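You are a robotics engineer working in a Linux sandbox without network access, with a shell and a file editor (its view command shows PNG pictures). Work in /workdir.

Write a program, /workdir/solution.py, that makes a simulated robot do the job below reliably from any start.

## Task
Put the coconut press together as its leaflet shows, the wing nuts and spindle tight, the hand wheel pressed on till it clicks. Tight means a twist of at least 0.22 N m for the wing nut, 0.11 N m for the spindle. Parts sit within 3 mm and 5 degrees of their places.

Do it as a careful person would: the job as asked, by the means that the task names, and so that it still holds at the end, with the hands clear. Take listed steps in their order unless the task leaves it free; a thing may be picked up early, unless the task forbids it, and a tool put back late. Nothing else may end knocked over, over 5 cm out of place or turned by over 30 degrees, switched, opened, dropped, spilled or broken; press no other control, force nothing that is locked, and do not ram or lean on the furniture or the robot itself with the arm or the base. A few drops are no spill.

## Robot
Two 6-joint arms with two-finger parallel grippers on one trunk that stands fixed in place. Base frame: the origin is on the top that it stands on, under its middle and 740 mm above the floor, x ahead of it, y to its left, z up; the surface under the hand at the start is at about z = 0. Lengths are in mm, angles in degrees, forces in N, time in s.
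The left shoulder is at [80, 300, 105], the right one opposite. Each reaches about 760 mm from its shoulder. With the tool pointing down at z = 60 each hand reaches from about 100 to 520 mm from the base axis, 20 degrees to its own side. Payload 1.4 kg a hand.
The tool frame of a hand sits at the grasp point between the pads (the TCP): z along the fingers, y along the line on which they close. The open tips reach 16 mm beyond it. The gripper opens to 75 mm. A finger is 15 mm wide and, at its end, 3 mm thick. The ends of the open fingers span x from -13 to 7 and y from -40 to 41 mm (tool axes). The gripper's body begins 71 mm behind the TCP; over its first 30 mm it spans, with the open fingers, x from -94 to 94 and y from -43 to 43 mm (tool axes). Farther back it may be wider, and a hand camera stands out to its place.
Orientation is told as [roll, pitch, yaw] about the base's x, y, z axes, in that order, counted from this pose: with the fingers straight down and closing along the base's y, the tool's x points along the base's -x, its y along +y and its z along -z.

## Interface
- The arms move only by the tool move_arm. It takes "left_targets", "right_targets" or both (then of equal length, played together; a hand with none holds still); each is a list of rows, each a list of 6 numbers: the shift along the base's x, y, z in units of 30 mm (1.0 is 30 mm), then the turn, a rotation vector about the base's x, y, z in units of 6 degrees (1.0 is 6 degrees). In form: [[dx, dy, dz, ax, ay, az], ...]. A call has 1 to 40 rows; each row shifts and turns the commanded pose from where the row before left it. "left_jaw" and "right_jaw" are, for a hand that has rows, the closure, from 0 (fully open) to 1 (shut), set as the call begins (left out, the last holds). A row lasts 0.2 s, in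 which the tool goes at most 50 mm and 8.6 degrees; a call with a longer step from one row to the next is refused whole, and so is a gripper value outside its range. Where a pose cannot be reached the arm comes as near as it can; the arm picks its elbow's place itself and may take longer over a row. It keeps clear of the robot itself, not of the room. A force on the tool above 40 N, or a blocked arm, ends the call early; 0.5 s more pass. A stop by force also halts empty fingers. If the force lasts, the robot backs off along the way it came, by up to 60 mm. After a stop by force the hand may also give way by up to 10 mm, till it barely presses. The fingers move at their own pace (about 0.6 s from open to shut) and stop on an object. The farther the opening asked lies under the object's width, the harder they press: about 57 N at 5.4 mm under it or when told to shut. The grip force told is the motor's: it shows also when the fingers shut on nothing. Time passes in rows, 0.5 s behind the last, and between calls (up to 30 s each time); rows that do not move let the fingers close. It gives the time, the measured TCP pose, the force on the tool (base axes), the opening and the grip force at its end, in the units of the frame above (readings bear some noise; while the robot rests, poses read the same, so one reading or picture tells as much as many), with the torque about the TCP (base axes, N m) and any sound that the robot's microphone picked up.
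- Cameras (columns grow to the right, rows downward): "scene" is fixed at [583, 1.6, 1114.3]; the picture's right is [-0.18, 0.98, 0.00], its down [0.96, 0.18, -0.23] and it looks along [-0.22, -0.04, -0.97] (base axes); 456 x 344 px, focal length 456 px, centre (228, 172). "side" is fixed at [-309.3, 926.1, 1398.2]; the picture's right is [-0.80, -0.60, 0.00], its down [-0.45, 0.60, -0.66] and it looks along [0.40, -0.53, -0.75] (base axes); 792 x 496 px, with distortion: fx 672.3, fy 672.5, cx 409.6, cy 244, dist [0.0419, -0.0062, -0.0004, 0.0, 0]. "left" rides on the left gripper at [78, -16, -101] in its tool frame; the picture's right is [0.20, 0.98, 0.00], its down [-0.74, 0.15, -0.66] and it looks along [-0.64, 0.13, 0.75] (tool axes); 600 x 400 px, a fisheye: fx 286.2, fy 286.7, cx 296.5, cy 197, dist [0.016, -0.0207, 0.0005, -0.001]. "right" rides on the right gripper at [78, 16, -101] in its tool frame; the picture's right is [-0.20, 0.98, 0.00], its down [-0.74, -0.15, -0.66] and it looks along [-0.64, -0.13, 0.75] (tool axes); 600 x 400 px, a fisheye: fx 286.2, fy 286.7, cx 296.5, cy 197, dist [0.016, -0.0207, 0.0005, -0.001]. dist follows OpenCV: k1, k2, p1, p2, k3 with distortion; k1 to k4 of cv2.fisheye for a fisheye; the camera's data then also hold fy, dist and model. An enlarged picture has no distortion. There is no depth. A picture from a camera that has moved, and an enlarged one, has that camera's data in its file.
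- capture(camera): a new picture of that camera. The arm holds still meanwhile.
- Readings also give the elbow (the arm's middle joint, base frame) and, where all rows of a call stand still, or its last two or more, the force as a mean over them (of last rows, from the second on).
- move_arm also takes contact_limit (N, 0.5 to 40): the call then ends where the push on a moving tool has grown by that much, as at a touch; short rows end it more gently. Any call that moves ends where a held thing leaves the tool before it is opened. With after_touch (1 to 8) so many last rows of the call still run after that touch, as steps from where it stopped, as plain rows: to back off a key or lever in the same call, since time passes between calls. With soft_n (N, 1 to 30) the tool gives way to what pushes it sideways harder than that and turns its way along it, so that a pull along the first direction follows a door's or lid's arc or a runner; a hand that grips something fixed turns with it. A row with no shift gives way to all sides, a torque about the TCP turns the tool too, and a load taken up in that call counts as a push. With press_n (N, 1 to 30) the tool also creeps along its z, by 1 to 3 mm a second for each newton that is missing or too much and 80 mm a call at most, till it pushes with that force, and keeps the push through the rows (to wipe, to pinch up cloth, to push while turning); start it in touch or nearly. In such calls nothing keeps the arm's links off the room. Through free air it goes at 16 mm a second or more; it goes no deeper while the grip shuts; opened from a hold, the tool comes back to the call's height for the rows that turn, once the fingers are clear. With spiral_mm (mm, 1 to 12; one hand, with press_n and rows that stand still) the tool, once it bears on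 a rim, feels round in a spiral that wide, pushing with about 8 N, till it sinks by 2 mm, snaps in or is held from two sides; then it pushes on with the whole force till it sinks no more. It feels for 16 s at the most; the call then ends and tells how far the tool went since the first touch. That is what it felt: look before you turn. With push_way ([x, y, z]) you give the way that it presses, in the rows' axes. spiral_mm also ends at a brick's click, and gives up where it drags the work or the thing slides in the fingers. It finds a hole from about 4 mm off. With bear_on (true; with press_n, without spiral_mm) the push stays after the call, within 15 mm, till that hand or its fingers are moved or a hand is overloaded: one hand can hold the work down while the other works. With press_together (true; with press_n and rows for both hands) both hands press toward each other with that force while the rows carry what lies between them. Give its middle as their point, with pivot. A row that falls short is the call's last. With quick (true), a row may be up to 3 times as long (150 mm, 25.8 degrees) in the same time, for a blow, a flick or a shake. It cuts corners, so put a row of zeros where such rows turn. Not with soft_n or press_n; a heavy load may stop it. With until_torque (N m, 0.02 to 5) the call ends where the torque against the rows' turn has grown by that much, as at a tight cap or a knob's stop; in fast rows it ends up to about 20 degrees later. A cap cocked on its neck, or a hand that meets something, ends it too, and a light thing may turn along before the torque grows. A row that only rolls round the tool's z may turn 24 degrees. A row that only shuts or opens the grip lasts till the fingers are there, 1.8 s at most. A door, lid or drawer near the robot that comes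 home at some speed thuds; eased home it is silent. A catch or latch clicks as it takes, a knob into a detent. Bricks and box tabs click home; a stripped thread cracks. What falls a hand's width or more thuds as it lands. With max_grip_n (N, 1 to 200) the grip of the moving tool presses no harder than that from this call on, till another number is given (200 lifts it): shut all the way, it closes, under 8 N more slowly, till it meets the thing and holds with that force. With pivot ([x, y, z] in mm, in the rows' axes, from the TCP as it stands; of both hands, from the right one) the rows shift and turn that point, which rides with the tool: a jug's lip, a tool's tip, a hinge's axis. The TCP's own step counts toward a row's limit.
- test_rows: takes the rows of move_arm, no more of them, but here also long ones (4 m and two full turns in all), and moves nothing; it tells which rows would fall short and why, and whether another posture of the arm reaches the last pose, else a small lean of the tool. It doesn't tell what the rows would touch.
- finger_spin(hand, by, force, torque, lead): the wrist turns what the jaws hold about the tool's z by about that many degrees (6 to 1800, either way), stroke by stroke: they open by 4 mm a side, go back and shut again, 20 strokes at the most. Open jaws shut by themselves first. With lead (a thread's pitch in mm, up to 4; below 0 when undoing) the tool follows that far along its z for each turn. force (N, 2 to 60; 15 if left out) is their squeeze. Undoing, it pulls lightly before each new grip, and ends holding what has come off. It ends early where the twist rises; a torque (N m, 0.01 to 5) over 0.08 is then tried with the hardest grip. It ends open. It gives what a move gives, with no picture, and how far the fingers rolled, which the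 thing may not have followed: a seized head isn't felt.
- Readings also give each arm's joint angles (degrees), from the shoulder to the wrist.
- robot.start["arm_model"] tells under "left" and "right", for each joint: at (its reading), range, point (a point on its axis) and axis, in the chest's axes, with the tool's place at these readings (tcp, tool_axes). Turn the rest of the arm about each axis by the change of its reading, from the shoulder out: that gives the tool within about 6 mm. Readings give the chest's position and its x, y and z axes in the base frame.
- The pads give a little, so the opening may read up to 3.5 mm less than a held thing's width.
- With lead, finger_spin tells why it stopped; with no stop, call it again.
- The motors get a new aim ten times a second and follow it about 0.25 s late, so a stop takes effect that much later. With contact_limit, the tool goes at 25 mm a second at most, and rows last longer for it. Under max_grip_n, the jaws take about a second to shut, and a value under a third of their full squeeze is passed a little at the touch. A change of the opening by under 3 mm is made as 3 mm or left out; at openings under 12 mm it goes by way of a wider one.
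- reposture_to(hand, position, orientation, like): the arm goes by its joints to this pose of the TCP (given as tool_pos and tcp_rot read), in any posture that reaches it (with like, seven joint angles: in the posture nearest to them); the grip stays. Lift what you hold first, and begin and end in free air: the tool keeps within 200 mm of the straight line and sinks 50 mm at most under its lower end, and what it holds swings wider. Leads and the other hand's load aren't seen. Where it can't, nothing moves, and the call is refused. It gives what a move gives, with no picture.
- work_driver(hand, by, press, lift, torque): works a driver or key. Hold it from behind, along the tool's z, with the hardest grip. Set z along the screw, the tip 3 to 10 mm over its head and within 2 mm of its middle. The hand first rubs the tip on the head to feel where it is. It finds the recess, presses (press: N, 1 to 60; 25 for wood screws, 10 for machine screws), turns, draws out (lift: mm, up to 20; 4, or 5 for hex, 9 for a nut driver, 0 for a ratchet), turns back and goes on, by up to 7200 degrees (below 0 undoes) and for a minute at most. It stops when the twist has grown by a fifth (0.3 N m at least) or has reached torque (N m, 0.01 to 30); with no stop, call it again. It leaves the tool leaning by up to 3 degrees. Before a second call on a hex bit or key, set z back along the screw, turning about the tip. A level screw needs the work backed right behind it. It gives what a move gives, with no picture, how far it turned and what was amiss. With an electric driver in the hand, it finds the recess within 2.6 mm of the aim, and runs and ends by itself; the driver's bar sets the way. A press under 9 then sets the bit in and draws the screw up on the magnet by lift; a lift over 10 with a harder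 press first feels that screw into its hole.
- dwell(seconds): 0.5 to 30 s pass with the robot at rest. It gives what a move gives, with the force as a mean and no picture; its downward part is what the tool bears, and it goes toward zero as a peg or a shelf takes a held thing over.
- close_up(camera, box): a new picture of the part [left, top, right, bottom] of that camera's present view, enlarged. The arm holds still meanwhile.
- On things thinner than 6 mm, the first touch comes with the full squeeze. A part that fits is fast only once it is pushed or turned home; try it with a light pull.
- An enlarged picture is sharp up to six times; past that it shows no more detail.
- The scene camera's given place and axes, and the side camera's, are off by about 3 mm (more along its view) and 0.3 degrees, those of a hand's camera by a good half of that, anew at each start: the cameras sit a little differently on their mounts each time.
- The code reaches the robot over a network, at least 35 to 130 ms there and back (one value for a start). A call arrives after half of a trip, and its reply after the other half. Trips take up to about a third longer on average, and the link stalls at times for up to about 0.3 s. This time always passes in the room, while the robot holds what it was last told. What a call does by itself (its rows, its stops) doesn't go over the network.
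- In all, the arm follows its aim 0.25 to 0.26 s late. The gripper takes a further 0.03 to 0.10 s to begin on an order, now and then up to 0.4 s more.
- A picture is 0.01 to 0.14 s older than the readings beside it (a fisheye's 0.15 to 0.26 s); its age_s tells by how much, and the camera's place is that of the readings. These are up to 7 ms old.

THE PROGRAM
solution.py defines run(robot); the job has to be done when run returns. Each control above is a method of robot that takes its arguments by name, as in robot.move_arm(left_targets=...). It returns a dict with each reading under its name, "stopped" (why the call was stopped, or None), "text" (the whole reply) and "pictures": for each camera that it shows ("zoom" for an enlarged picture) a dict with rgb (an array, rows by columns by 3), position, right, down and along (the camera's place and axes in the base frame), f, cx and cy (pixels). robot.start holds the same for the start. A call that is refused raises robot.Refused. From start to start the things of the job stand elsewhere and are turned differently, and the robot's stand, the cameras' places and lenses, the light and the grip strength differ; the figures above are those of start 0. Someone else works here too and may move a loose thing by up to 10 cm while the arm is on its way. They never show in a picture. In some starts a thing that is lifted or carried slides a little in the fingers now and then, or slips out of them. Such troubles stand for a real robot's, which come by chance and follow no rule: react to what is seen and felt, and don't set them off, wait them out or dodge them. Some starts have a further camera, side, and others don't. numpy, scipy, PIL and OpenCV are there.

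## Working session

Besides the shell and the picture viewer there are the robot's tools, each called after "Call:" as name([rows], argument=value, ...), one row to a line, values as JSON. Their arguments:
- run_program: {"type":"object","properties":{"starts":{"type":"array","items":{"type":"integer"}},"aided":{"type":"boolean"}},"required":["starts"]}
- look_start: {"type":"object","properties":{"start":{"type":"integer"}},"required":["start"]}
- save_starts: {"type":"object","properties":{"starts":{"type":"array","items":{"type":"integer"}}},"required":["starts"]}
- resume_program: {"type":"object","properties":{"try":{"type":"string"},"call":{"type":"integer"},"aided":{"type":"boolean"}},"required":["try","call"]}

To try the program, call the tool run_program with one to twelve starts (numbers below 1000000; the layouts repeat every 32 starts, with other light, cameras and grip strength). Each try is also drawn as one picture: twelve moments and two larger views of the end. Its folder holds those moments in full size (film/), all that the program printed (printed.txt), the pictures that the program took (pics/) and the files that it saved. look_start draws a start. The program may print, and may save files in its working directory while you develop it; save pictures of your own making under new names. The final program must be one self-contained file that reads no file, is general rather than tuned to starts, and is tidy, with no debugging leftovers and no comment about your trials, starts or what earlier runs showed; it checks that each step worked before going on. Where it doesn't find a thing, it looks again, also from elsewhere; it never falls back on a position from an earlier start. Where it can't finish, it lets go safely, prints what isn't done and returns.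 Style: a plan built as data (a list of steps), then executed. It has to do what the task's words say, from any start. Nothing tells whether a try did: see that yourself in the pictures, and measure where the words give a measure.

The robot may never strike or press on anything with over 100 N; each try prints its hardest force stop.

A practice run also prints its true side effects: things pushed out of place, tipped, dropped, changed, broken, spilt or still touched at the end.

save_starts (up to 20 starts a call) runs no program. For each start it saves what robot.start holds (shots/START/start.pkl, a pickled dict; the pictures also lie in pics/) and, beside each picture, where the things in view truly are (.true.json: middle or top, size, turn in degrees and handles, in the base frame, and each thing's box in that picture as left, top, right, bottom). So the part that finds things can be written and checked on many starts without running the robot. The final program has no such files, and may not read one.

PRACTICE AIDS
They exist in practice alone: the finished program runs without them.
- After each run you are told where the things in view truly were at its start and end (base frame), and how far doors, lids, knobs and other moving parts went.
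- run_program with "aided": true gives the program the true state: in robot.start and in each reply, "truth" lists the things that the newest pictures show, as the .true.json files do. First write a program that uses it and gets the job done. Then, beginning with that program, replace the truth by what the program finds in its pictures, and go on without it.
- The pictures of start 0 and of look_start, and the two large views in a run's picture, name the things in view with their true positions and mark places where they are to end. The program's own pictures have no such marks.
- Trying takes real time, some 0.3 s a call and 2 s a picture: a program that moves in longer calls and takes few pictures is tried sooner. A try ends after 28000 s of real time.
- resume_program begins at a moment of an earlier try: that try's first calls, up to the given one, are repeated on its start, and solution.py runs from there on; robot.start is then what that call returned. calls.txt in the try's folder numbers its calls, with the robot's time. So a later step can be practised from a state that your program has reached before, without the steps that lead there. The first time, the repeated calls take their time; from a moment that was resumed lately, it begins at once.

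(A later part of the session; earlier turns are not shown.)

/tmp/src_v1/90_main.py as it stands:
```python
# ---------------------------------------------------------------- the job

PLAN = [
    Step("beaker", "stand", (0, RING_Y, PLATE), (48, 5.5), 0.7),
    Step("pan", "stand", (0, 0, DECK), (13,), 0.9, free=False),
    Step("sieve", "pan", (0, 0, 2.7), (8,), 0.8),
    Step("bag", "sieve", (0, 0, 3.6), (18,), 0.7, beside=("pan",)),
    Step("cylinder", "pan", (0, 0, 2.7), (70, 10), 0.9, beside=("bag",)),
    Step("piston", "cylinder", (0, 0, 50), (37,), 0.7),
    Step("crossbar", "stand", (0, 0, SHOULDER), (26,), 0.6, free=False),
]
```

```bash
cd /workdir && cat src/70_plan.py src/85_skills.py
```

```text
# ---------------------------------------------------------------- keeping clear, and choosing grips

class Room:
    """What one arm has to keep clear of, but for some things; extra shapes count as well.

    alone: take the other arm to be parked.
    """
    OWN = 17                                # the robot keeps its arms about this far from its own body

    def __init__(self, world, arm, but=(), extra=(), alone=False):
        self.arm = arm
        shapes = world.shapes((*but, arm.held)) + world.clutter + list(extra)
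        self.shapes = [(shape, inv(pose), apply(pose, shape.centre)) for shape, pose in shapes]
        other = arm.other
        self.other = other.balls(PARKED[other.name], other.gap) if alone else other.bulk()
        self.other = self.other[self.other[:, 3] > 9]
        reach = np.vstack([AREA[world.top > 0], [(0, -410)]] + [apply(pose, shape.corners)[:, :2]
                                                                for shape, pose in world.shapes()])
        self.far, self.right = max(reach[:, 0].max(), 600) + 10, reach[:, 1].min() - 80

    def apart(self, points):
        """How far points lie from the things and the room's walls."""
        gaps, square = np.minimum(self.far - points[:, 0], points[:, 1] - self.right), (points ** 2).sum(1)
        for shape, back, centre in self.shapes:
            near = np.flatnonzero(square - 2 * points @ centre + centre @ centre < (shape.radius + shape.NEAR) ** 2)
            margin = self.OWN * (shape in (ARM_FOOT, MAST))
            gaps[near] = np.minimum(gaps[near], shape.distance(apply(back, points[near])) - margin)
        return gaps

    def gaps(self, balls):
        points = balls[..., :3].reshape(-1, 3)
        gaps = np.minimum(points[:, 2], self.apart(points))
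        near = np.flatnonzero(((points > self.other[:, :3].min(0) - 130)
                               & (points < self.other[:, :3].max(0) + 130)).all(1))
        for *centre, radius in self.other:
            gaps[near] = np.minimum(gaps[near], np.linalg.norm(points[near] - centre, axis=1) - radius - 15)
        return gaps.reshape(balls.shape[:-1]) - balls[..., 3]

    def spare(self, q, gap):
        """The arm's clearance for close work, in multiples of what each part of it needs."""
        balls = self.arm.balls(q, gap)[..., :-2, :]
        return (self.gaps(balls) / np.interp(balls[..., 3], (2, 8, 20, 46), (1.6, 4, 7, 12))).min(-1)

    def clearance(self, q):
        """The clearance in mm of the arm and its load."""
        arm = self.arm
        balls = arm.balls(q, arm.gap)[..., :-2, :]
        if arm.held:
            skin = apply(inv(arm.pose()) @ arm.held.pose(), arm.held.shape.skin)
            balls = np.concatenate([balls, placed(chain(q, arm.base)[0], np.c_[skin, np.full(len(skin), 3)])], -2)
        return self.gaps(balls).min(-1)

    def passable(self, a, b, ends, margin):
        """Is the straight way between two sets of joint angles free? Near the route's ends less room will do."""
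        q = np.linspace(a, b, int(travel(a, b) / 14) + 2)
        need = np.min([np.minimum(margin, clear - 3 + 0.15 * travel(q, end)) for end, clear in ends], axis=0)
        return (self.clearance(q) > need).all()

    def route(self, goal, margin=20):
        """True joint angles that lead from where the arm is to goal."""
        arm, random = self.arm, np.random.default_rng(0)
        start = joints_for(arm.pose(), arm.base)
        ends = [(q, self.clearance(q)) for q in (start, goal)]
        if self.passable(start, goal, ends, margin):
            return [goal]
        for count, spread in ((60, 0.6), (160, 1.0), (300, 1.8)):
            share = random.uniform(-0.3, 1.3, (count, 1)).clip(0, 1)
            vias = start + share * (goal - start) + spread * random.normal(size=(count, 6)) * [8, 12, 14, 14, 10, 18]
            vias += spread * random.uniform(size=(count, 1)) * [0, -35, 0, 8, 0, 0]
            vias = vias.clip(LOW + arm.bias + 5, HIGH + arm.bias - 5)
            nodes = np.vstack([start, goal, vias[(self.clearance(vias) > margin) & (arm.ease(vias) > 0)]])
            lean = chain(nodes, arm.base)[0][:, 2, :3]
            cost = travel(nodes[:, None], nodes) + 40 + 300 * np.linalg.norm(lean[:, None] - lean, axis=2)
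            free = set()
            for _ in range(6 * count):
                length, before = dijkstra(cost, indices=1, return_predecessors=True)
                if np.isinf(length[0]):
                    break
                legs = [(0, before[0])]
                while legs[-1][1] != 1:
                    legs.append((legs[-1][1], before[legs[-1][1]]))
                for i, j in legs:
                    if (i, j) not in free and not self.passable(nodes[i], nodes[j], ends, margin):
                        cost[i, j] = cost[j, i] = 0
                        break
                    free.add((i, j))
                else:
                    return [nodes[j] for _, j in legs]
        if margin > 8:
            return self.route(goal, margin / 2)
        raise Trouble("no free way for the arm")

    def merits(self, tools, gap, lifts):
        """How good tool poses are to work at, coming straight from above; above zero they will do."""
        q = joints_for(shifted(tools[..., None, :, :], np.outer(lifts, Z)), self.arm.base)
        merit = np.minimum((self.arm.ease(q).min(-1) - 2.5) / 14, 1)
        ease = merit.copy()
        for k in range(len(lifts)):
            left = merit > 0
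            if left.any():
                merit[left] = np.minimum(merit[left], (self.spare(q[left][:, k], gap) - 1) / 1.5)
        return np.where(merit > 0, merit + 0.3 * ease, -1)


def travel(a, b):
    """About how far the hand goes between two sets of joint angles, in mm."""
    return np.linalg.norm((a - b) * [7, 6, 5, 3.5, 3, 2], axis=-1)


PAD = np.array([-1.0, 0, 9])                # the point between the pads that a part is held at


def jaw_frames(sites, tilts, floor=None, about=None):
    """Tool frames in a part's frame, with the jaws leaning about their closing line.

    sites: (x, y, direction of closing); floor: the height that the fingertips reach down to;
    about: instead of that, the height of the pads' middle.
    """
    frames = []
    for (x, y, yaw), tilt in itertools.product(sites, tilts):
        R = rot(Z * (yaw - 90)) @ rot(-Y * tilt) @ DOWN
        z = about or floor + 7 * np.cos(np.radians(tilt)) + 7.5 * abs(np.sin(np.radians(tilt)))
        frames.append(frame([x, y, z] - R @ PAD, R))
    return frames


class Grips:
    """Ways to take a part with a squeeze of force; each family is (width, frames), the better ones first."""

    def __init__(self, force, play, *families):
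        self.frames = np.array([T for _, frames in families for T in frames])
        self.widths = np.array([width for width, frames in families for _ in frames])
        self.tilts = np.degrees(np.arctan2(-self.frames[:, 2, 0], -self.frames[:, 2, 2]))
        self.costs = np.abs(self.tilts) / 200 + [0.2 * k for k, (_, frames) in enumerate(families) for _ in frames]
        self.force, self.opening = force, min(self.widths.max() + 2 * play, OPENING)


def turns(step):
    """Frames turned about z, all the way round."""
    return frame(R=spin(2, np.arange(0, 360, step)))


def alike(kind):
    """The turns about its z that leave a part as it is."""
    return turns(360 / kind.fold if kind.fold else 15)


def on_wall(radius, angles):
    return [(radius * np.cos(np.radians(a)), radius * np.sin(np.radians(a)), a + flip)
            for a in angles for flip in (0, 180)]


def across(*directions):
    return [(0, 0, direction) for direction in directions]


TILTS = range(-20, 61, 10)
GRIPS = {
    "beaker": Grips(12, 9, (52, jaw_frames(across(90), TILTS, 23))),
    "pan": Grips(45, 7, (3, jaw_frames(on_wall(64.5, range(-65, 246, 10)), range(-20, 41, 10), 7.5))),
    "sieve": Grips(30, 11, (16, jaw_frames(across(90), TILTS, 8.5))),
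    "bag": Grips(20, 11, (23, jaw_frames(across(90), TILTS, 54.5))),
    "cylinder": Grips(45, 8, (3, jaw_frames(on_wall(46.3, [0]), TILTS, 73))),
    "piston": Grips(40, 11, (24, jaw_frames(across(90), TILTS, 29.5))),
    "crossbar": Grips(55, 9, (31.7, jaw_frames(across(90), TILTS, 3)),
                      (28.5, jaw_frames(across(*range(-75, 76, 15)), TILTS, 14.3))),
    "nut": Grips(40, 9, (20.7, jaw_frames(across(90), TILTS, 3.5)), (20.7, jaw_frames(across(75, 105), TILTS, 3.5))),
    "spindle": Grips(50, 10, (27.6, jaw_frames(across(90), [*range(-90, -29, 10), *range(30, 91, 5)], about=57))),
    "wheel": Grips(50, 9, (48.5, jaw_frames(across(30), range(-20, 81, 10), about=19.5))),
}


def grips_of(thing):
    return GRIPS[thing.name.split()[-1]]
# ---------------------------------------------------------------- picking and placing

class Step:
    """A part and its seat, a frame on a support (None: the table); free: its turn about the vertical is free.

    gates: the heights above the seat at which the part has to pass something closely;
    slack: how exactly it has to be aimed there; finish: the Worker's method that ends the step;
    beside: other parts that show where the seat is; thread: its pitch, its turns and the twist that is tight.
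    """

    def __init__(self, part, support, seat, gates, slack, free=True, finish="set_down", beside=(), thread=(0, 0, 0)):
        self.part, self.support, self.offset, self.gates, self.slack = part, support, seat, gates, slack
        self.free, self.finish, self.beside, (self.pitch, self.turns, self.torque) = free, finish, beside, thread

    def tolerance(self, thing):
        lean = np.clip(100 / thing.shape.radius, 1, 2)
        return [self.slack, self.slack, 2.5, lean, lean, 8 if self.free else np.degrees(self.slack / thing.shape.radius) + 0.2]


Choice = collections.namedtuple("Choice", "merit arm grip width way")


class Planner(Scout):
    """Chooses arm and grip for a step."""

    def seat(self, step):
        return self.world[step.support].pose() @ step.offset if step.support else step.offset

    def table_merits(self, arm, thing, poses, which=slice(None)):
        """Merits of grips on a thing that lies at each of the poses: (pose, grip, like turn of the part)."""
        grips = grips_of(thing)
        tools = poses[:, None, None] @ alike(thing.kind) @ grips.frames[which, None]
        room = Room(self.world, arm, (thing,), [(thing.shape, poses[0])] if len(poses) == 1 else [], True)
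        merits, level = np.full(tools.shape[:3], -1.0), np.abs(tools[..., 2, 1]) < 0.1
        merits[level] = room.merits(tools[level], grips.opening, (0, 22, 55))
        return merits

    def seat_merits(self, arm, step):
        """Merits of each grip (rows) for each way (columns) in which the part may be turned at its seat."""
        thing, seat, top = self.world[step.part], self.seat(step), max(step.gates)
        grips, ways = grips_of(thing), turns(15) if step.free else alike(thing.kind)
        room = Room(self.world, arm, (thing,), [] if step.free else [(thing.shape, seat)], True)
        lifts = (top - 5, top + 22) if step.pitch else (0, top / 2 + 6, top + 22)
        merits = room.merits(seat @ ways @ grips.frames[:, None], grips.opening, lifts)
        if step.pitch:
            merits = np.min([np.roll(merits, k, 1) for k in range(4)], axis=0)
        return merits, ways

    def best(self, arm, thing, pick, place, ways, which=slice(None)):
        """The best choice from the merits of picking (grip, like turn) and of placing (grip, way)."""
        grips, a, b = grips_of(thing), pick.max(1), place.max(1)
        merit = np.where(np.minimum(a, b) > 0, np.minimum(a, b) + 0.2 * (a + b) - grips.costs[which] + 1, 0)
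        g = merit.argmax()
        like = alike(thing.kind)[pick[g].argmax()]
        return Choice(merit[g], arm, like @ grips.frames[which][g], grips.widths[which][g],
                      ways[place[g].argmax()] @ inv(like))

    def choose(self, step):
        thing = self.world[step.part]
        return max((self.best(arm, thing, self.table_merits(arm, thing, thing.pose()[None])[0],
                              *self.seat_merits(arm, step)) for arm in self.arms), key=lambda choice: choice.merit)

    def free_places(self, thing, count):
        """Poses at random in which the thing would lie on bare table, well clear of all else."""
        world, rest = self.world, thing.kind.rests[0]
        cells = AREA[ndimage.distance_transform_edt(world.top) * CELL > 45]
        cells = cells[np.min([np.linalg.norm(cells - arm.base[:2], axis=1) for arm in self.arms], axis=0) < 470]
        cells = cells[self.random.integers(len(cells), size=40 * count)]
        poses = frame(np.c_[cells, np.zeros(len(cells))], spin(2, self.random.uniform(0, 360, len(cells)))) @ rest
        skin = thing.shape.skin[::len(thing.shape.skin) // 60 + 1]
        balls = placed(poses, np.c_[skin, np.zeros(len(skin))])
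        on_top = ndimage.map_coordinates(world.top, np.moveaxis(balls[..., :2] - AREA[0, 0], -1, 0) / CELL, order=0)
        clear = Room(world, self.arms[0], (thing,)).apart(balls[..., :3].reshape(-1, 3)).reshape(len(poses), -1)
        return poses[(clear.min(1) > 22) & on_top.all(1)][:count]

    def relay(self, step, after=None):
        """A step that lays the part on the table where a grip takes it on to its seat, and the choice for it."""
        thing, found = self.world[step.part], []
        poses, grips = self.free_places(thing, 250), grips_of(thing)
        if not len(poses):
            raise Trouble("no free place on the table")
        leading = lambda merits: np.argsort(grips.costs - merits.max(1))[:10]
        onward = np.zeros(len(poses))
        for arm in self.arms:
            place = self.seat_merits(arm, step)[0]
            which = [g for g in leading(place) if place[g].max() > 0]
            merits = np.minimum(self.table_merits(arm, thing, poses, which).max(2), place[which].max(1))
            onward = np.maximum(onward, (merits - 0.5 * grips.costs[which]).max(1, initial=0))
        order = np.argsort(-onward)[:40]
        for arm in self.arms:
            pick = self.table_merits(arm, thing, thing.pose()[None])[0]
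            which = leading(pick)
            for k, place in zip(order, self.table_merits(arm, thing, poses[order], which)):
                choice = self.best(arm, thing, pick[which], place, alike(thing.kind), which)
                found.append((min(choice.merit - 1, onward[k]) + 0.3 * onward[k] * (choice.merit > 0), k, choice))
        merit, k, choice = max(found, key=lambda entry: entry[0])
        trace("relay", thing.name, merit, onward[k], choice.arm.name, choice.merit, poses[k][:3, 3], yaw_of(poses[k]))
        if choice.merit <= 0 or onward[k] <= 0:
            raise Trouble(f"no grip takes the {thing.name} to its seat")
        return Step(step.part, None, poses[k], (0,), 4, free=False), choice


class Worker(Planner):
    IN_HAND = [3, 1, 3, 3, 5, 3]

    def hover(self, thing, tool):
        """The lift of the tool at which its fingertips are well above the thing."""
        return apply(thing.pose(), thing.shape.corners)[:, 2].max() - tool[2, 3] + 42

    def pick(self, thing, choice):
        world, grips, arm = self.world, grips_of(thing), choice.arm
        tool = lambda lift: shifted(thing.pose() @ choice.grip, lift * Z)
        high = self.hover(thing, tool(0))
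        self.go(arm, tool(high), gap=grips.opening)
        world.orient(arm)
        trace("reaches", arm.reaches(arm.line(tool(-1))))
        for lift in (high - 20, 0):
            if not world.look_at(arm.camera, thing):
                raise Trouble(f"the {thing.name} is not where it was")
            if lift == 0:
                arm.settle(tool(high - 20), PAD, [3, 3, 6, 3, 3, 3], 3)
            arm.glide(arm.line(tool(lift)), pace=10)
        world.look_at(arm.camera, thing)
        arm.settle(tool(0), PAD, [1.6, 1.6, 1.4, 2.5, 2.5, 3], 4)
        arm.jaws(0, rows=7, max_grip_n=grips.force)
        trace("gripped", thing.name, arm.gap, arm.squeeze)
        if not choice.width - 4.5 < arm.gap < choice.width + 4:
            raise Trouble(f"the fingers did not get the {thing.name}")
        arm.held = thing
        arm.drag.carry(min(thing.shape.radius / 350, 0.2))
        thing.hang_on(arm, [0.8, 1.2, 0.8, 1.5, 1.5, 1.5], self.IN_HAND)
        arm.glide(arm.line(shifted(arm.pose(), 35 * Z)), pace=12)
        self.check_hold(arm)

    def check_hold(self, arm):
        thing = arm.held
        self.world.belief.loosen(thing.name, [0.1, 0.05, 0.1, 0.1, 0.2, 0.1])
        if not self.world.look_at(arm.camera, thing):
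            raise Trouble(f"the {thing.name} is not in the hand")
        trace("hold", thing.name, arm.gap, arm.squeeze, self.world.belief[thing.name])

    def measure(self, arm, step):
        """Look at the held part and at its seat with every camera that can see them."""
        world, thing = self.world, arm.held
        self.check_hold(arm)
        if step.support:
            around = [world[name] for name in (step.support, *step.beside)]
            points = np.vstack([apply(T, thing.shape.corners * [1.25, 1.25, 1]) for T in (thing.pose(), self.seat(step))])
            world.look(arm.camera, around, points)
            for camera in world.fixed:
                world.look(camera, [*around, thing], points)
            trace("relative", thing.name, (inv(self.seat(step)) @ thing.pose())[:3, 3], lean_of(thing.pose()), "sd", np.sqrt(np.diag(thing.seen_from(world[step.support])[1])))

    def height(self, step):
        return self.world[step.part].pose()[2, 3] - self.seat(step)[2, 3]

    def align(self, arm, step, tool, gate):
        """Hold the part just over a gate, exactly in line with its seat."""
        thing = arm.held
        arm.glide(arm.line(tool(gate + 4)), pace=8, free=gate == step.gates[0])
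        for _ in range(3):
            self.measure(arm, step)
            foot = (inv(arm.pose()) @ thing.pose())[:3, 3]
            if not arm.settle(tool(gate + 4), foot, step.tolerance(thing)):
                break

    def bring(self, arm, step, way):
        """Carry the held part over its seat; gives the tool's frame for each height of the part above it."""
        thing = arm.held
        tool = lambda lift: shifted(self.seat(step) @ way @ inv(thing.pose()) @ arm.pose(), lift * Z)
        self.go(arm, tool(step.gates[0] + 22))
        self.world.orient(arm)
        self.measure(arm, step)
        self.align(arm, step, tool, step.gates[0])
        return tool

    def lower(self, arm, step, tool):
        """Lower the held part through its gates."""
        thing = arm.held
        for gate in step.gates:
            for attempt in range(5):
                if attempt or gate != step.gates[0]:
                    self.align(arm, step, tool, gate)
                arm.glide(arm.line(tool(max(gate - 7, -2))), pace=5, free=False)
                self.check_hold(arm)
                trace("gate", gate, self.height(step), arm.force, (inv(self.seat(step)) @ thing.pose())[:2, 3])
                if self.height(step) < gate - 3:
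                    break
            else:
                raise Trouble(f"the {thing.name} does not go in")

    def set_down(self, arm, step, tool):
        thing, world = arm.held, self.world
        if step.support:
            self.lower(arm, step, tool)
        for _ in range(20):
            goal = max(self.height(step) - 12, -2.5)
            arm.glide(arm.line(tool(goal)), pace=5, free=False, still=2)
            trace("down", goal, self.height(step), arm.force, (inv(self.seat(step)) @ thing.pose())[:2, 3])
            if goal <= -2.5 or self.height(step) > goal + 8:
                break
        self.measure(arm, step)
        self.release(arm, world["stand"] if step.support else None)
        for camera in (arm.camera, *world.fixed):
            world.look_at(camera, thing, [world[step.support]] if step.support else [])
        T = inv(self.seat(step)) @ thing.pose()
        trace("placed", thing.name, T[:3, 3], lean_of(T), yaw_of(T), "in stand", (inv(world["stand"].pose()) @ thing.pose())[:3, 3])

    def release(self, arm, parent):
        thing = arm.held
        thing.hang_on(parent, [0.7, 0.7, 0.7, 0.7, 0.7, 1], [2, 2, 2, 2, 2, 2])
        arm.held = None
        arm.jaws(grips_of(thing).opening, rows=3)
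        arm.drag.carry(0)
        self.rise(arm, thing)

    def rise(self, arm, thing):
        arm.glide(arm.line(shifted(arm.pose(), (self.hover(thing, arm.pose()) - 15) * Z)), pace=12)

    def clear_for(self, arm):
        for other in self.arms:
            if other is not arm:
                self.park(other)

    def carry_out(self, step, choice):
        self.clear_for(choice.arm)
        self.pick(self.world[step.part], choice)
        getattr(self, step.finish)(choice.arm, step, self.bring(choice.arm, step, choice.way))

    def fit_part(self, step):
        choice = self.choose(step)
        trace("choose", step.part, choice.arm.name, choice.merit, choice.width, lean_of(DOWN @ choice.grip[:3, :3]))
        if choice.merit < 1.1:
            self.carry_out(*self.relay(step))
            choice = self.choose(step)
        if choice.merit <= 0:
            raise Trouble(f"no grip takes the {step.part} to its seat")
        self.carry_out(step, choice)
```

```bash
cd /workdir && cat src/50_arm.py src/80_moves.py src/90_main.py src/45_hand.py
```

```text
# ---------------------------------------------------------------- the arms

LINKS, BEND, TCP = np.array([264.0, 252.25, 73.98]), 13.755, np.array([44.0, 0.0, 166.33])
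LOW, HIGH = np.array([-145, -88, 25, -88, -88, -118.0]), np.array([145, 118, 175, 88, 88, 118.0])
OPENING, DOWN = 75.0, np.diag([-1.0, 1, -1])
REST = np.array([0, -45, 135, -25, 0, 0.0])
PARKED = {"left": REST + [45, 0, 0, 0, 0, 0], "right": REST}


def chain(q, base, links=LINKS):
    """Tool frames, wrist frames and the places of shoulder, elbow and wrist hinge, for joint angles q.

    The joints are: turn of the arm, shoulder, elbow, wrist pitch, wrist side, roll.
    """
    swing = spin(2, q[..., 0])
    pitch = [q[..., 1], q[..., 1] + q[..., 2] - BEND, q[..., 1] + q[..., 2] + q[..., 3]]
    points = [base + 20 * swing[..., 0]]
    for angle, length in zip(pitch, links):
        R = swing @ spin(1, angle)
        points.append(points[-1] + length * R[..., 2])
    tool = R @ spin(0, q[..., 4]) @ spin(2, q[..., 5])
    return frame(points[3] + tool @ TCP, tool), frame(points[3], R), points[:3]


def joints_for(T, base):
    """Joint angles for tool frames; NaN where they are out of reach."""
    W = T[..., :3, 3] - T[..., :3, :3] @ TCP - base
    swing = np.degrees(np.arctan2(W[..., 1], W[..., 0]))
    M = spin(2, -swing) @ T[..., :3, :3]
    pitch = (np.arctan2(M[..., 0, 2], M[..., 2, 2]) + np.pi / 2) % (2 * np.pi) - np.pi / 2
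    r = np.hypot(W[..., 0], W[..., 1]) - 20 - LINKS[2] * np.sin(pitch)
    z = W[..., 2] - LINKS[2] * np.cos(pitch)
    with np.errstate(invalid="ignore"):
        bend = np.arccos((r * r + z * z - LINKS[0] ** 2 - LINKS[1] ** 2) / (2 * LINKS[0] * LINKS[1]))
    lean = np.arctan2(r, z) - np.arctan2(LINKS[1] * np.sin(bend), LINKS[0] + LINKS[1] * np.cos(bend))
    lean, bend, pitch = np.degrees([lean, bend, pitch])
    return np.stack([swing, lean, bend + BEND, pitch - lean - bend - BEND,
                     np.degrees(np.arcsin(-M[..., 1, 2].clip(-1, 1))),
                     np.degrees(np.arctan2(M[..., 1, 0], M[..., 1, 1]))], -1)


class Trouble(Exception):
    """A step went wrong in a way that another try may mend."""


class Drag:
    """How far the motors' aims have to lead the joints, for friction and for the load in the hand.

    The state holds corrections to the width and to the middle of each joint's dead band,
    the offset of the robot's own commanded pose from the aim, and the load in kg.
    """
    BAND, BAND_PER_TORQUE = np.array([0.46, 0.5, 0.47, 1.05, 1.01, 0.8]), np.array([0, 0.15, 0.14, 0.26, 0.29, 0])
    DROOP, STIFFNESS = np.array([0, 0.02, 0.04, 0.06, 0, 0]), np.array([100, 100, 90, 8, 8, 8.0])
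    DRIFT = np.repeat([0.005, 0.03, 0.12, 0.02, 0], [6, 6, 3, 3, 1])

    def __init__(self, arm):
        self.arm, self.x = arm, np.zeros(19)
        self.P = np.diag(np.repeat([0.12, 0.12, 0.6, 0.15, 0], [6, 6, 3, 3, 1]) ** 2)

    def model(self, q, way):
        """The usual lead of joints that turn that way at q, and how it depends on the state."""
        torques, J = self.arm.weight_torques(*q), self.arm.levers(q)[1]
        usual = way * (self.BAND + self.BAND_PER_TORQUE * np.abs(torques)) - self.DROOP * torques
        return usual, np.c_[np.diag(way), np.eye(6), inv(np.vstack([np.radians(J[:3]), J[3:]])), self.give(q, 9.81 * Z)]

    def give(self, q, force, point=np.zeros(3)):
        """The further lead at which a point of the tool exerts a force."""
        T, J = self.arm.levers(q)
        return np.degrees(J.T @ np.r_[force, np.cross(T[:3, :3] @ point, force)] / 1000 / self.STIFFNESS)

    def lead(self, q, way):
        usual, H = self.model(q, way * np.ones(6))
        return usual + H @ self.x

    def band(self, q, share=1.0):
        return self.lead(q, -share), self.lead(q, share)

    def reset(self, at, value, sigma):
        self.x[at], self.P[at], self.P[:, at] = value, 0, 0
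        self.P[at, at] = np.square(sigma)

    def carry(self, load):
        self.reset(18, load, load)

    def learn(self, q, way, lead):
        """Take in the lead with which the joints that were turned have come to rest in free air."""
        self.P += np.diag(self.DRIFT ** 2)
        H, miss = self.model(q, way)[1][way != 0], (lead - self.lead(q, way))[way != 0]
        spread = H @ self.P @ H.T
        noise = np.maximum(0.23 ** 2, miss ** 2 / 5 - np.diag(spread))
        gain = self.P @ H.T @ inv(spread + np.diag(noise))
        self.x, self.P = self.x + gain @ miss, self.P - gain @ H @ self.P


class Arm:
    """One arm: where its tool truly is, and moves that allow for the friction in its soft joints."""
    ERRORS = np.r_[1, 1.5, 1.5, 2.5, 2.5, 2.5,                 # zero points of the joints
                   0.02, 0.08, 0.08, 0.4, 0.4, 0.2,            # sag per N m
                   0.06, 0.03, 0.03, 0.05, 0.06, 0.06,         # backlash
                   4, 3, 2, 0.3, 0.5, 0.01,                    # place of the base
                   1.2, 1.2, 0.8]                              # link lengths
    BACKLASH = np.array([0.13, 0.02, 0.01, 0.05, 0.14, 0.1])
    WANDER = np.array([0.6, 0.6, 0.6, 0.13, 0.13, 0.13])
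    JERK = np.array([0.07, 0.2, 0.25, 0.15, 0.13, 0.13])       # scatter of a small step

    def __init__(self, robot, name, belief):
        self.robot, self.name, self.belief = robot, name, belief
        axes = robot.start["arm_model"][name]["point"]
        self.base = np.array(robot.start["chest position"]) + [axes[0][0], axes[0][1], axes[1][2]]
        self.keys = [name + " joints", name + " wander"]
        belief.restart(self.keys[0], self.ERRORS)
        belief.restart(self.keys[1], self.WANDER)
        self.slack, self.q, self.held, self.other, self.calibrated = np.zeros(6), None, None, None, False
        self.read(robot.start)
        self.aim, self.drag = self.q.copy(), Drag(self)
        self.camera = Thing(belief, name).put(inv(self.told) @ View(robot.start["pictures"][name]).pose,
                                              [1.8, 1.8, 1.8, 0.22, 0.22, 0.22], self)
        eye, along = self.camera.local[:3, 3], self.camera.local[:3, 2]
        self.camera_balls = np.vstack([row_of_balls((-15, 0, -120), eye - 15 * along, 8, 7),
                                       [(*(eye - 10 * along), 20)]])

    def read(self, reply):
        get = lambda key: reply[f"{self.name}_{key}"]
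        roll, pitch, yaw = get("tcp_rot")
        self.told = frame(get("tool_pos"), spin(2, yaw) @ spin(1, pitch) @ spin(0, roll) @ DOWN)
        self.gap, self.squeeze = get("finger_gap"), get("grip_force")
        self.force = np.array(reply.get(self.name + "_mean force", get("force")))
        self.torque, self.reply = np.array(get("ft_torque")), reply
        self.passed(joints_for(self.told, self.base))

    def passed(self, q):
        if self.q is not None:
            self.slack = (self.slack + (q - self.q) / 0.2).clip(-1, 1)
            keep = np.exp(-(np.abs(q - self.q) @ [6, 6, 5, 4, 3, 1.5]) / 200)
            self.belief.loosen(self.keys[1], self.WANDER * np.sqrt(1 - keep ** 2), keep)
        self.q = q

    def levers(self, q):
        """Tool frame, and its motion per radian of each joint (6 x 6; mm and radians)."""
        T, wrist, (shoulder, elbow, hinge) = chain(q, self.base)
        axes = np.array([Z, wrist[:3, 1], wrist[:3, 1], wrist[:3, 1], wrist[:3, 0], T[:3, 2]])
        pivots = np.array([self.base, shoulder, elbow, hinge, wrist[:3, 3], wrist[:3, 3]])
        return T, np.vstack([np.cross(axes, T[:3, 3] - pivots).T, axes.T])

    @functools.lru_cache(8)
    def weight_torques(self, *q):
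        T, J = self.levers(np.array(q))
        down = np.array([0, 0, -0.00981])
        torques = J.T @ np.r_[down, np.cross(T[:3, :3] @ [-35, 0, -110], down)]
        upper, fore = np.sin(np.radians([q[1], q[1] + q[2] - BEND]))
        return torques + [0, 1.67 * fore + 4.5 * upper, 1.67 * fore, 0, 0, 0]

    def pose(self, q=None):
        """Where the tool truly is when the motors read q."""
        q, e = self.q if q is None else q, self.belief[self.keys[0]]
        bent = q + e[:6] + e[6:12] * self.weight_torques(*q) - (self.BACKLASH + e[12:18]) * self.slack
        T = chain(bent, np.zeros(3), LINKS + e[24:])[0]
        return nudge(frame(self.base + e[18:21], rot(e[21:24])) @ T, self.belief[self.keys[1]])

    def readings_for(self, T):
        """The motor readings at which the tool truly is at T."""
        q = joints_for(T, self.base)
        for _ in range(4):
            if np.isnan(q).any():
                raise Trouble("out of reach")
            q = joints_for(nudge(chain(q, self.base)[0], between(self.pose(q), T)), self.base)
        if np.isnan(q).any():
            raise Trouble("out of reach")
        return q

    @property
    def bias(self):
        """True joint angles less the readings."""
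        return self.belief[self.keys[0]][:6]

    def ease(self, q):
        """How far true joint angles stay from their limits, in degrees (NaN counts as far beyond)."""
        wrist = chain(q, self.base)[1][..., :2, 3] - self.base[:2]
        room = np.minimum(q - self.bias - LOW, HIGH - q + self.bias).min(-1)
        return np.nan_to_num(np.minimum(room, (np.linalg.norm(wrist, axis=-1) - 90) / 4), nan=-99)

    def balls(self, q, gap):
        """The bulk of the arm for true joint angles q (one set or many); the last two are at the shoulder."""
        tool, wrist, (shoulder, elbow, hinge) = chain(q, self.base)
        links = [np.concatenate([a + (b - a) * t, np.full(a.shape[:-1] + (1,), 46)], -1)
                 for a, b in ((elbow, hinge), (shoulder, elbow)) for t in (1, 0.8, 0.6, 0.4, 0.2)]
        return np.concatenate([placed(tool, np.vstack([hand_balls(gap), self.camera_balls])),
                               placed(wrist, WRIST_BALLS), np.stack(links, -2)], -2)

    def bulk(self):
        """The bulk of the arm as it stands."""
        return self.balls(joints_for(self.pose(), self.base), self.gap)

    def rows(self, aims):
        rows = []
        for last, aim in zip([self.aim, *aims], aims):
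            for count in itertools.count(1):
                poses = chain(np.linspace(last, aim, count + 1), self.base)[0]
                steps = np.array([between(a, b) for a, b in zip(poses, poses[1:])])
                if (np.linalg.norm(steps.reshape(-1, 2, 3), axis=2) < [48, 8.4]).all():
                    break
            rows += (steps / [30, 30, 30, 6, 6, 6]).tolist()
        return rows

    def reaches(self, path):
        """Will the robot let the arm go through these readings, and on by the lead at their end?"""
        lead = self.drag.lead(path[-1], np.sign(path[-1] - self.q))
        rows = self.rows([*path, path[-1] + lead])[:40]
        return "short" not in self.robot.test_rows(**{self.name + "_targets": rows})["text"]

    def send(self, aims, gap=None, **options):
        """Play the motors' aims, one for each row; false if the robot stopped the move."""
        aims = np.clip(aims, LOW + 0.3, HIGH - 0.3)
        rows, self.aim = self.rows(aims), aims[-1]
        if gap is not None:
            options[self.name + "_jaw"] = float(np.clip(1 - gap / OPENING, 0, 1))
        for start in range(0, len(rows), 40):
            self.read(self.robot.move_arm(**{self.name + "_targets": rows[start:start + 40]}, **options))
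            if self.reply["stopped"]:
                trace("stopped", self.reply["stopped"])
                for arm in (self, self.other):
                    arm.halted(self.reply)
                return False
        return True

    def halted(self, reply):
        """After a stop the robot aims both arms at where they stand."""
        self.drag.reset(np.arange(12, 18), 0, np.repeat([3, 0.8] if reply is self.reply else [0.6, 0.15], 3))
        self.read(reply)
        self.aim = self.q.copy()

    def follow(self, path, pace=36, wait=0, still=1, free=True, **options):
        """Move through the readings in path at pace (mm a row), each aim leading its joint by the friction.

        A move through free air also shows how large that lead has to be.
        """
        path = np.vstack([self.q, path])
        run = np.r_[0, np.cumsum(np.abs(np.diff(path, axis=0) * [7, 7, 6, 5, 5, 5]).max(1))]
        left, marks = 0.0, []
        while left < run[-1] - 0.5 or not marks:
            marks.insert(0, run[-1] - left)
            left += min(pace, 2.5 + 0.9 * left, 6 + 0.8 * (run[-1] - left))
        aims, last, turned_at, way = [], self.q, self.q, np.zeros(6)
        offset = (self.aim - self.q).clip(*self.drag.band(self.q, 1.2))
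        for point in np.array([np.interp(marks, run, path[:, j]) for j in range(6)]).T:
            moving = np.abs(point - last) > 0.04
            now = np.where(moving, np.sign(point - last), way)
            turned_at, last, way = np.where(now != way, last, turned_at), np.where(moving, point, last), now
            offset = np.where(moving, self.drag.lead(point, way), offset)
            aims.append(last + offset)
        self.passed(turned_at)
        done = self.send([self.aim] * wait + aims + aims[-1:] * still, **options)
        if done and free:
            self.drag.learn(self.q, way * (np.abs(last - turned_at) > 0.25), self.aim - self.q)
        return done

    def correction(self, goal, point, tolerance):
        """The joint step that best takes the tool to goal, judged at a point of the tool; and how far off it is.

        Each joint that moves adds a jerk of its own, so only those move that do more good than harm.
        """
        T, J = self.levers(self.q)
        lever, now = T[:3, :3] @ point, self.pose()
        J = np.vstack([np.radians(J[:3] + np.cross(J[3:].T, lever).T), J[3:]]) / tolerance[:, None]
        miss = np.r_[apply(goal, point) - apply(now, point), between(now, goal)[3:]] / tolerance
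        choices = []
        for moved in itertools.product((0, 1), repeat=6):
            A = J * moved
            step = np.linalg.solve(A.T @ A + 0.02 * np.eye(6), A.T @ miss)
            jerk = self.JERK * np.where(step * (self.aim - self.q) > 0, 1, 1.4)
            choices.append((((miss - A @ step) ** 2).sum() + ((A * jerk) ** 2).sum() * 0.7, *step))
        return np.array(min(choices)[1:]), np.abs(miss).max()

    def settle(self, goal, point, tolerance, tries=6):
        """Correct the tool's pose in free air until it is within tolerance of goal; gives the number of steps."""
        for count in range(tries + 1):
            step, off = self.correction(goal, point, np.array(tolerance))
            if off < 1 or not step.any() or count == tries:
                trace("settle", count, np.r_[apply(goal, point) - apply(self.pose(), point), between(self.pose(), goal)[3:]])
                return count
            self.glide(self.q + step, pace=10)

    def glide(self, path, **options):
        if not self.follow(path, **options):
            raise Trouble("the arm was stopped: " + self.reply["stopped"])

    def line(self, goal, spacing=15):
        """Readings along the straight way from here to goal."""
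        start, way = self.pose(), between(self.pose(), goal)
        count = int(max(np.linalg.norm(way[:3]) / spacing, np.linalg.norm(way[3:]) / 10)) + 1
        return [self.readings_for(nudge(start, way * (k + 1) / count)) for k in range(count)]

    def jaws(self, gap, rows=2, **options):
        """Set the fingers, with the arm at ease."""
        return self.send([self.q + (self.aim - self.q).clip(*self.drag.band(self.q, 0.7))] * rows, gap, **options)
# ---------------------------------------------------------------- getting about, and finding things

class Scout:
    """Moves the arms through free air, and keeps the picture of the table up to date."""
    PARKINGS = ((45, 0), (0, 40), (70, 15), (20, -12))         # turns of the left and the right arm

    def __init__(self, robot):
        self.world, self.random = World(robot), np.random.default_rng(1)
        self.arms = self.world.arms

    def drive(self, arm, joints, last=None, **options):
        """Go round all that is in the way to true joint angles; last is the reading to end at."""
        route = Room(self.world, arm).route(joints, 20 if arm.calibrated else 40)
        path = [q - arm.bias for q in route]
        arm.glide(path if last is None else path[:-1] + [last], **options)

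    def go(self, arm, goal, **options):
        self.drive(arm, joints_for(goal, arm.base), arm.readings_for(goal), **options)

    def park(self, arm, turn=None):
        turn = self.PARKINGS[0][self.arms.index(arm)] if turn is None else turn
        rest = REST + turn * np.eye(6)[0]
        if travel(arm.q + arm.bias, rest) > 60:
            self.drive(arm, rest, pace=46)

    def viewpoint(self, arm, target, distance, steep=1.0, scatter=0.0):
        """True joint angles from which the hand's camera sees the target past its fingers; None if there are none."""
        camera, room, count = arm.camera.pose(), Room(self.world, arm), 3000
        camera = inv(arm.pose()) @ camera
        turn, pitch, side = self.random.uniform((-180, -80, -35), (180, 30, 35), (count, 3)).T
        R = spin(2, turn) @ spin(1, pitch) @ spin(0, side) @ DOWN
        sight = R @ unit(camera[:3, 2] - 0.25 * camera[:3, 1])
        eyes = target - distance * self.random.uniform(0.8, 1.3, (count, 1)) * sight
        q = joints_for(frame(eyes - R @ camera[:3, 3], R), arm.base)
        merit = -steep * sight[:, 2] - travel(q, arm.q) / 5000 * (not scatter) + scatter * self.random.random(count)
        left = np.flatnonzero((arm.ease(q) > 8) & (sight[:, 2] < -0.4))
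        left = left[np.argsort(-merit[left])][:200]
        for k in left[room.clearance(q[left]) > (30 if arm.calibrated else 55)] if len(left) else ():
            if not any(shape.hides(apply(inv(pose), [target + 25 * Z]), apply(inv(pose), eyes[k]))[0]
                       for shape, pose in self.world.fixtures):
                return q[k]
        return None

    def calibrate(self, arm):
        """Learn the arm's errors from views of the things near it."""
        world, views = self.world, 0
        places = sorted((thing.pose()[:3, 3] for thing in world.things.values() if thing.known),
                        key=lambda p: np.linalg.norm(p - arm.base - [300, 0, -100]))
        stand = world["stand"].pose()[:3, 3]
        for target in [(stand + places[0]) / 2, *places[:5]]:
            q = self.viewpoint(arm, target, 330)
            if q is not None:
                self.drive(arm, q, gap=OPENING)
                if world.orient(arm):
                    arm.calibrated, views = True, views + 1
                    trace("calibrated", arm.name, arm.bias)
                    if views == 2:
                        break
        if not arm.calibrated:
            raise Trouble(f"the {arm.name} hand's camera recognises nothing")

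    def missing(self):
        return [thing for thing in self.world.things.values() if not thing.known]

    def sweep(self):
        """Search the fixed cameras' views for what is missing, and measure it with each of them."""
        world, sought = self.world, self.missing()
        for camera in world.fixed:
            if self.missing():
                world.find(camera, self.missing())
            for thing in world.things.values():
                if thing.known and thing not in world.met[camera.name] and world.look_at(camera, thing):
                    world.met[camera.name].add(thing)

    def begin(self):
        world = self.world
        for arm in self.arms:
            world.check_mount(arm)
        world.find(world.fixed[0], [world["stand"], world["leaflet"]])
        for turns_ in self.PARKINGS:
            for arm, turn in zip(self.arms, turns_):
                self.park(arm, turn)
            self.sweep()
            if not self.missing():
                break
# ---------------------------------------------------------------- the job

PLAN = [
    Step("beaker", "stand", flat(0, RING_Y, z=PLATE), (44, 6), 0.7),
    Step("pan", "stand", flat(0, 0, z=DECK), (12,), 0.9, free=False),
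    Step("sieve", "pan", flat(0, 0, z=4.2), (8,), 0.8),
    Step("bag", "sieve", flat(0, 0, z=4.7), (16,), 0.7, beside=("pan",)),
    Step("cylinder", "pan", flat(0, 0, z=4.1), (70, 9), 0.9, beside=("bag",)),
    Step("piston", "cylinder", flat(0, 0, z=51), (37,), 0.7),
    Step("crossbar", "stand", flat(0, 0, z=SHOULDER), (26,), 0.6, free=False),
    Step("first nut", "stand", flat(POST_X, 0, z=SHOULDER + 12), (14,), 0.5, finish="screw", thread=(1.5, 6, 0.22)),
    Step("second nut", "stand", flat(-POST_X, 0, z=SHOULDER + 12), (14,), 0.5, finish="screw", thread=(1.5, 6, 0.22)),
    Step("spindle", "crossbar", flat(0, 0, z=0.6), (21.5,), 0.6, finish="screw", thread=(5, 4, 0.11)),
    Step("wheel", "spindle", flat(0, 0, z=63.7), (11,), 0.6, finish="press_on"),
]
# ---------------------------------------------------------------- the robot's bulk, as balls (x, y, z, radius)

FINGER = np.array([(14.5, -8, 6.5, 3), (4, -14, 7, 4), (-2, -19, 7, 5), (-22, -32, 8, 8.5), (-40, -48, 9, 15),
                   (-50, -94, 9, 20), (-63, -96, 9, 24)])          # z, x from, x to, thickness


def finger_balls():
    """The finger on the +y side of shut jaws."""
    balls = []
    for z in (14.5, 11.5, 8, 4, 0, -5, -11, -18, -26, -35, -46, -60):
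        low, high, thick = (np.interp(-z, -FINGER[:, 0], FINGER[:, k]) for k in (1, 2, 3))
        r = thick / 2
        count = int(np.ceil((high - low - thick) / max(thick, 4))) + 1
        balls += [(x, r, z, r) for x in np.linspace(low + r, high - r, count)]
    return np.array(balls)


def row_of_balls(a, b, radius, count):
    return np.c_[np.linspace(a, b, count), np.full(count, radius)]


FINGER_BALLS = finger_balls()
PALM_BALLS = np.vstack([np.c_[box((-82, -56, -30, -4), (-33, -11, 11, 33), (-84,)), np.full(16, 16)],
                        row_of_balls((-44, 0, -110), (-44, 0, -166), 32, 3), [(-82, 0, -110, 16)]])
WRIST_BALLS = np.array([(-40, 0, -5, 38), (-72, 0, 0, 38), (-45, 0, -45, 34), (0, 0, -74, 42)])


def placed(T, balls):
    """Balls carried by a frame, or by each of several."""
    centres = balls[:, :3] @ np.swapaxes(T[..., :3, :3], -1, -2) + T[..., None, :3, 3]
    return np.concatenate([centres, np.broadcast_to(balls[:, 3:], centres.shape[:-1] + (1,))], -1)


def hand_balls(gap):
    finger = FINGER_BALLS + [0, gap / 2, 0, 0]
    return np.vstack([finger, finger * [1, -1, 1, 1], PALM_BALLS])


def make_fingers():
    """The edges of the open fingers that the hand's camera sees."""
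    outer = ((8.2, 39.0, 12), (6.4, 42.5, -2), (9.3, 46.1, -24), (9.2, 54.5, -44))
    inner = ((-7, 37.5, 12), (-18.6, 37.5, -2), (-31.6, 37.5, -22), (-44, 37.5, -40))
    lines = [[(x, side * y, z) for x, y, z in line] for side in (-1, 1) for line in (outer, inner)]
    return Shape([], [box((-94, 6), (-43, 43), (-100, -71))], lines)
```

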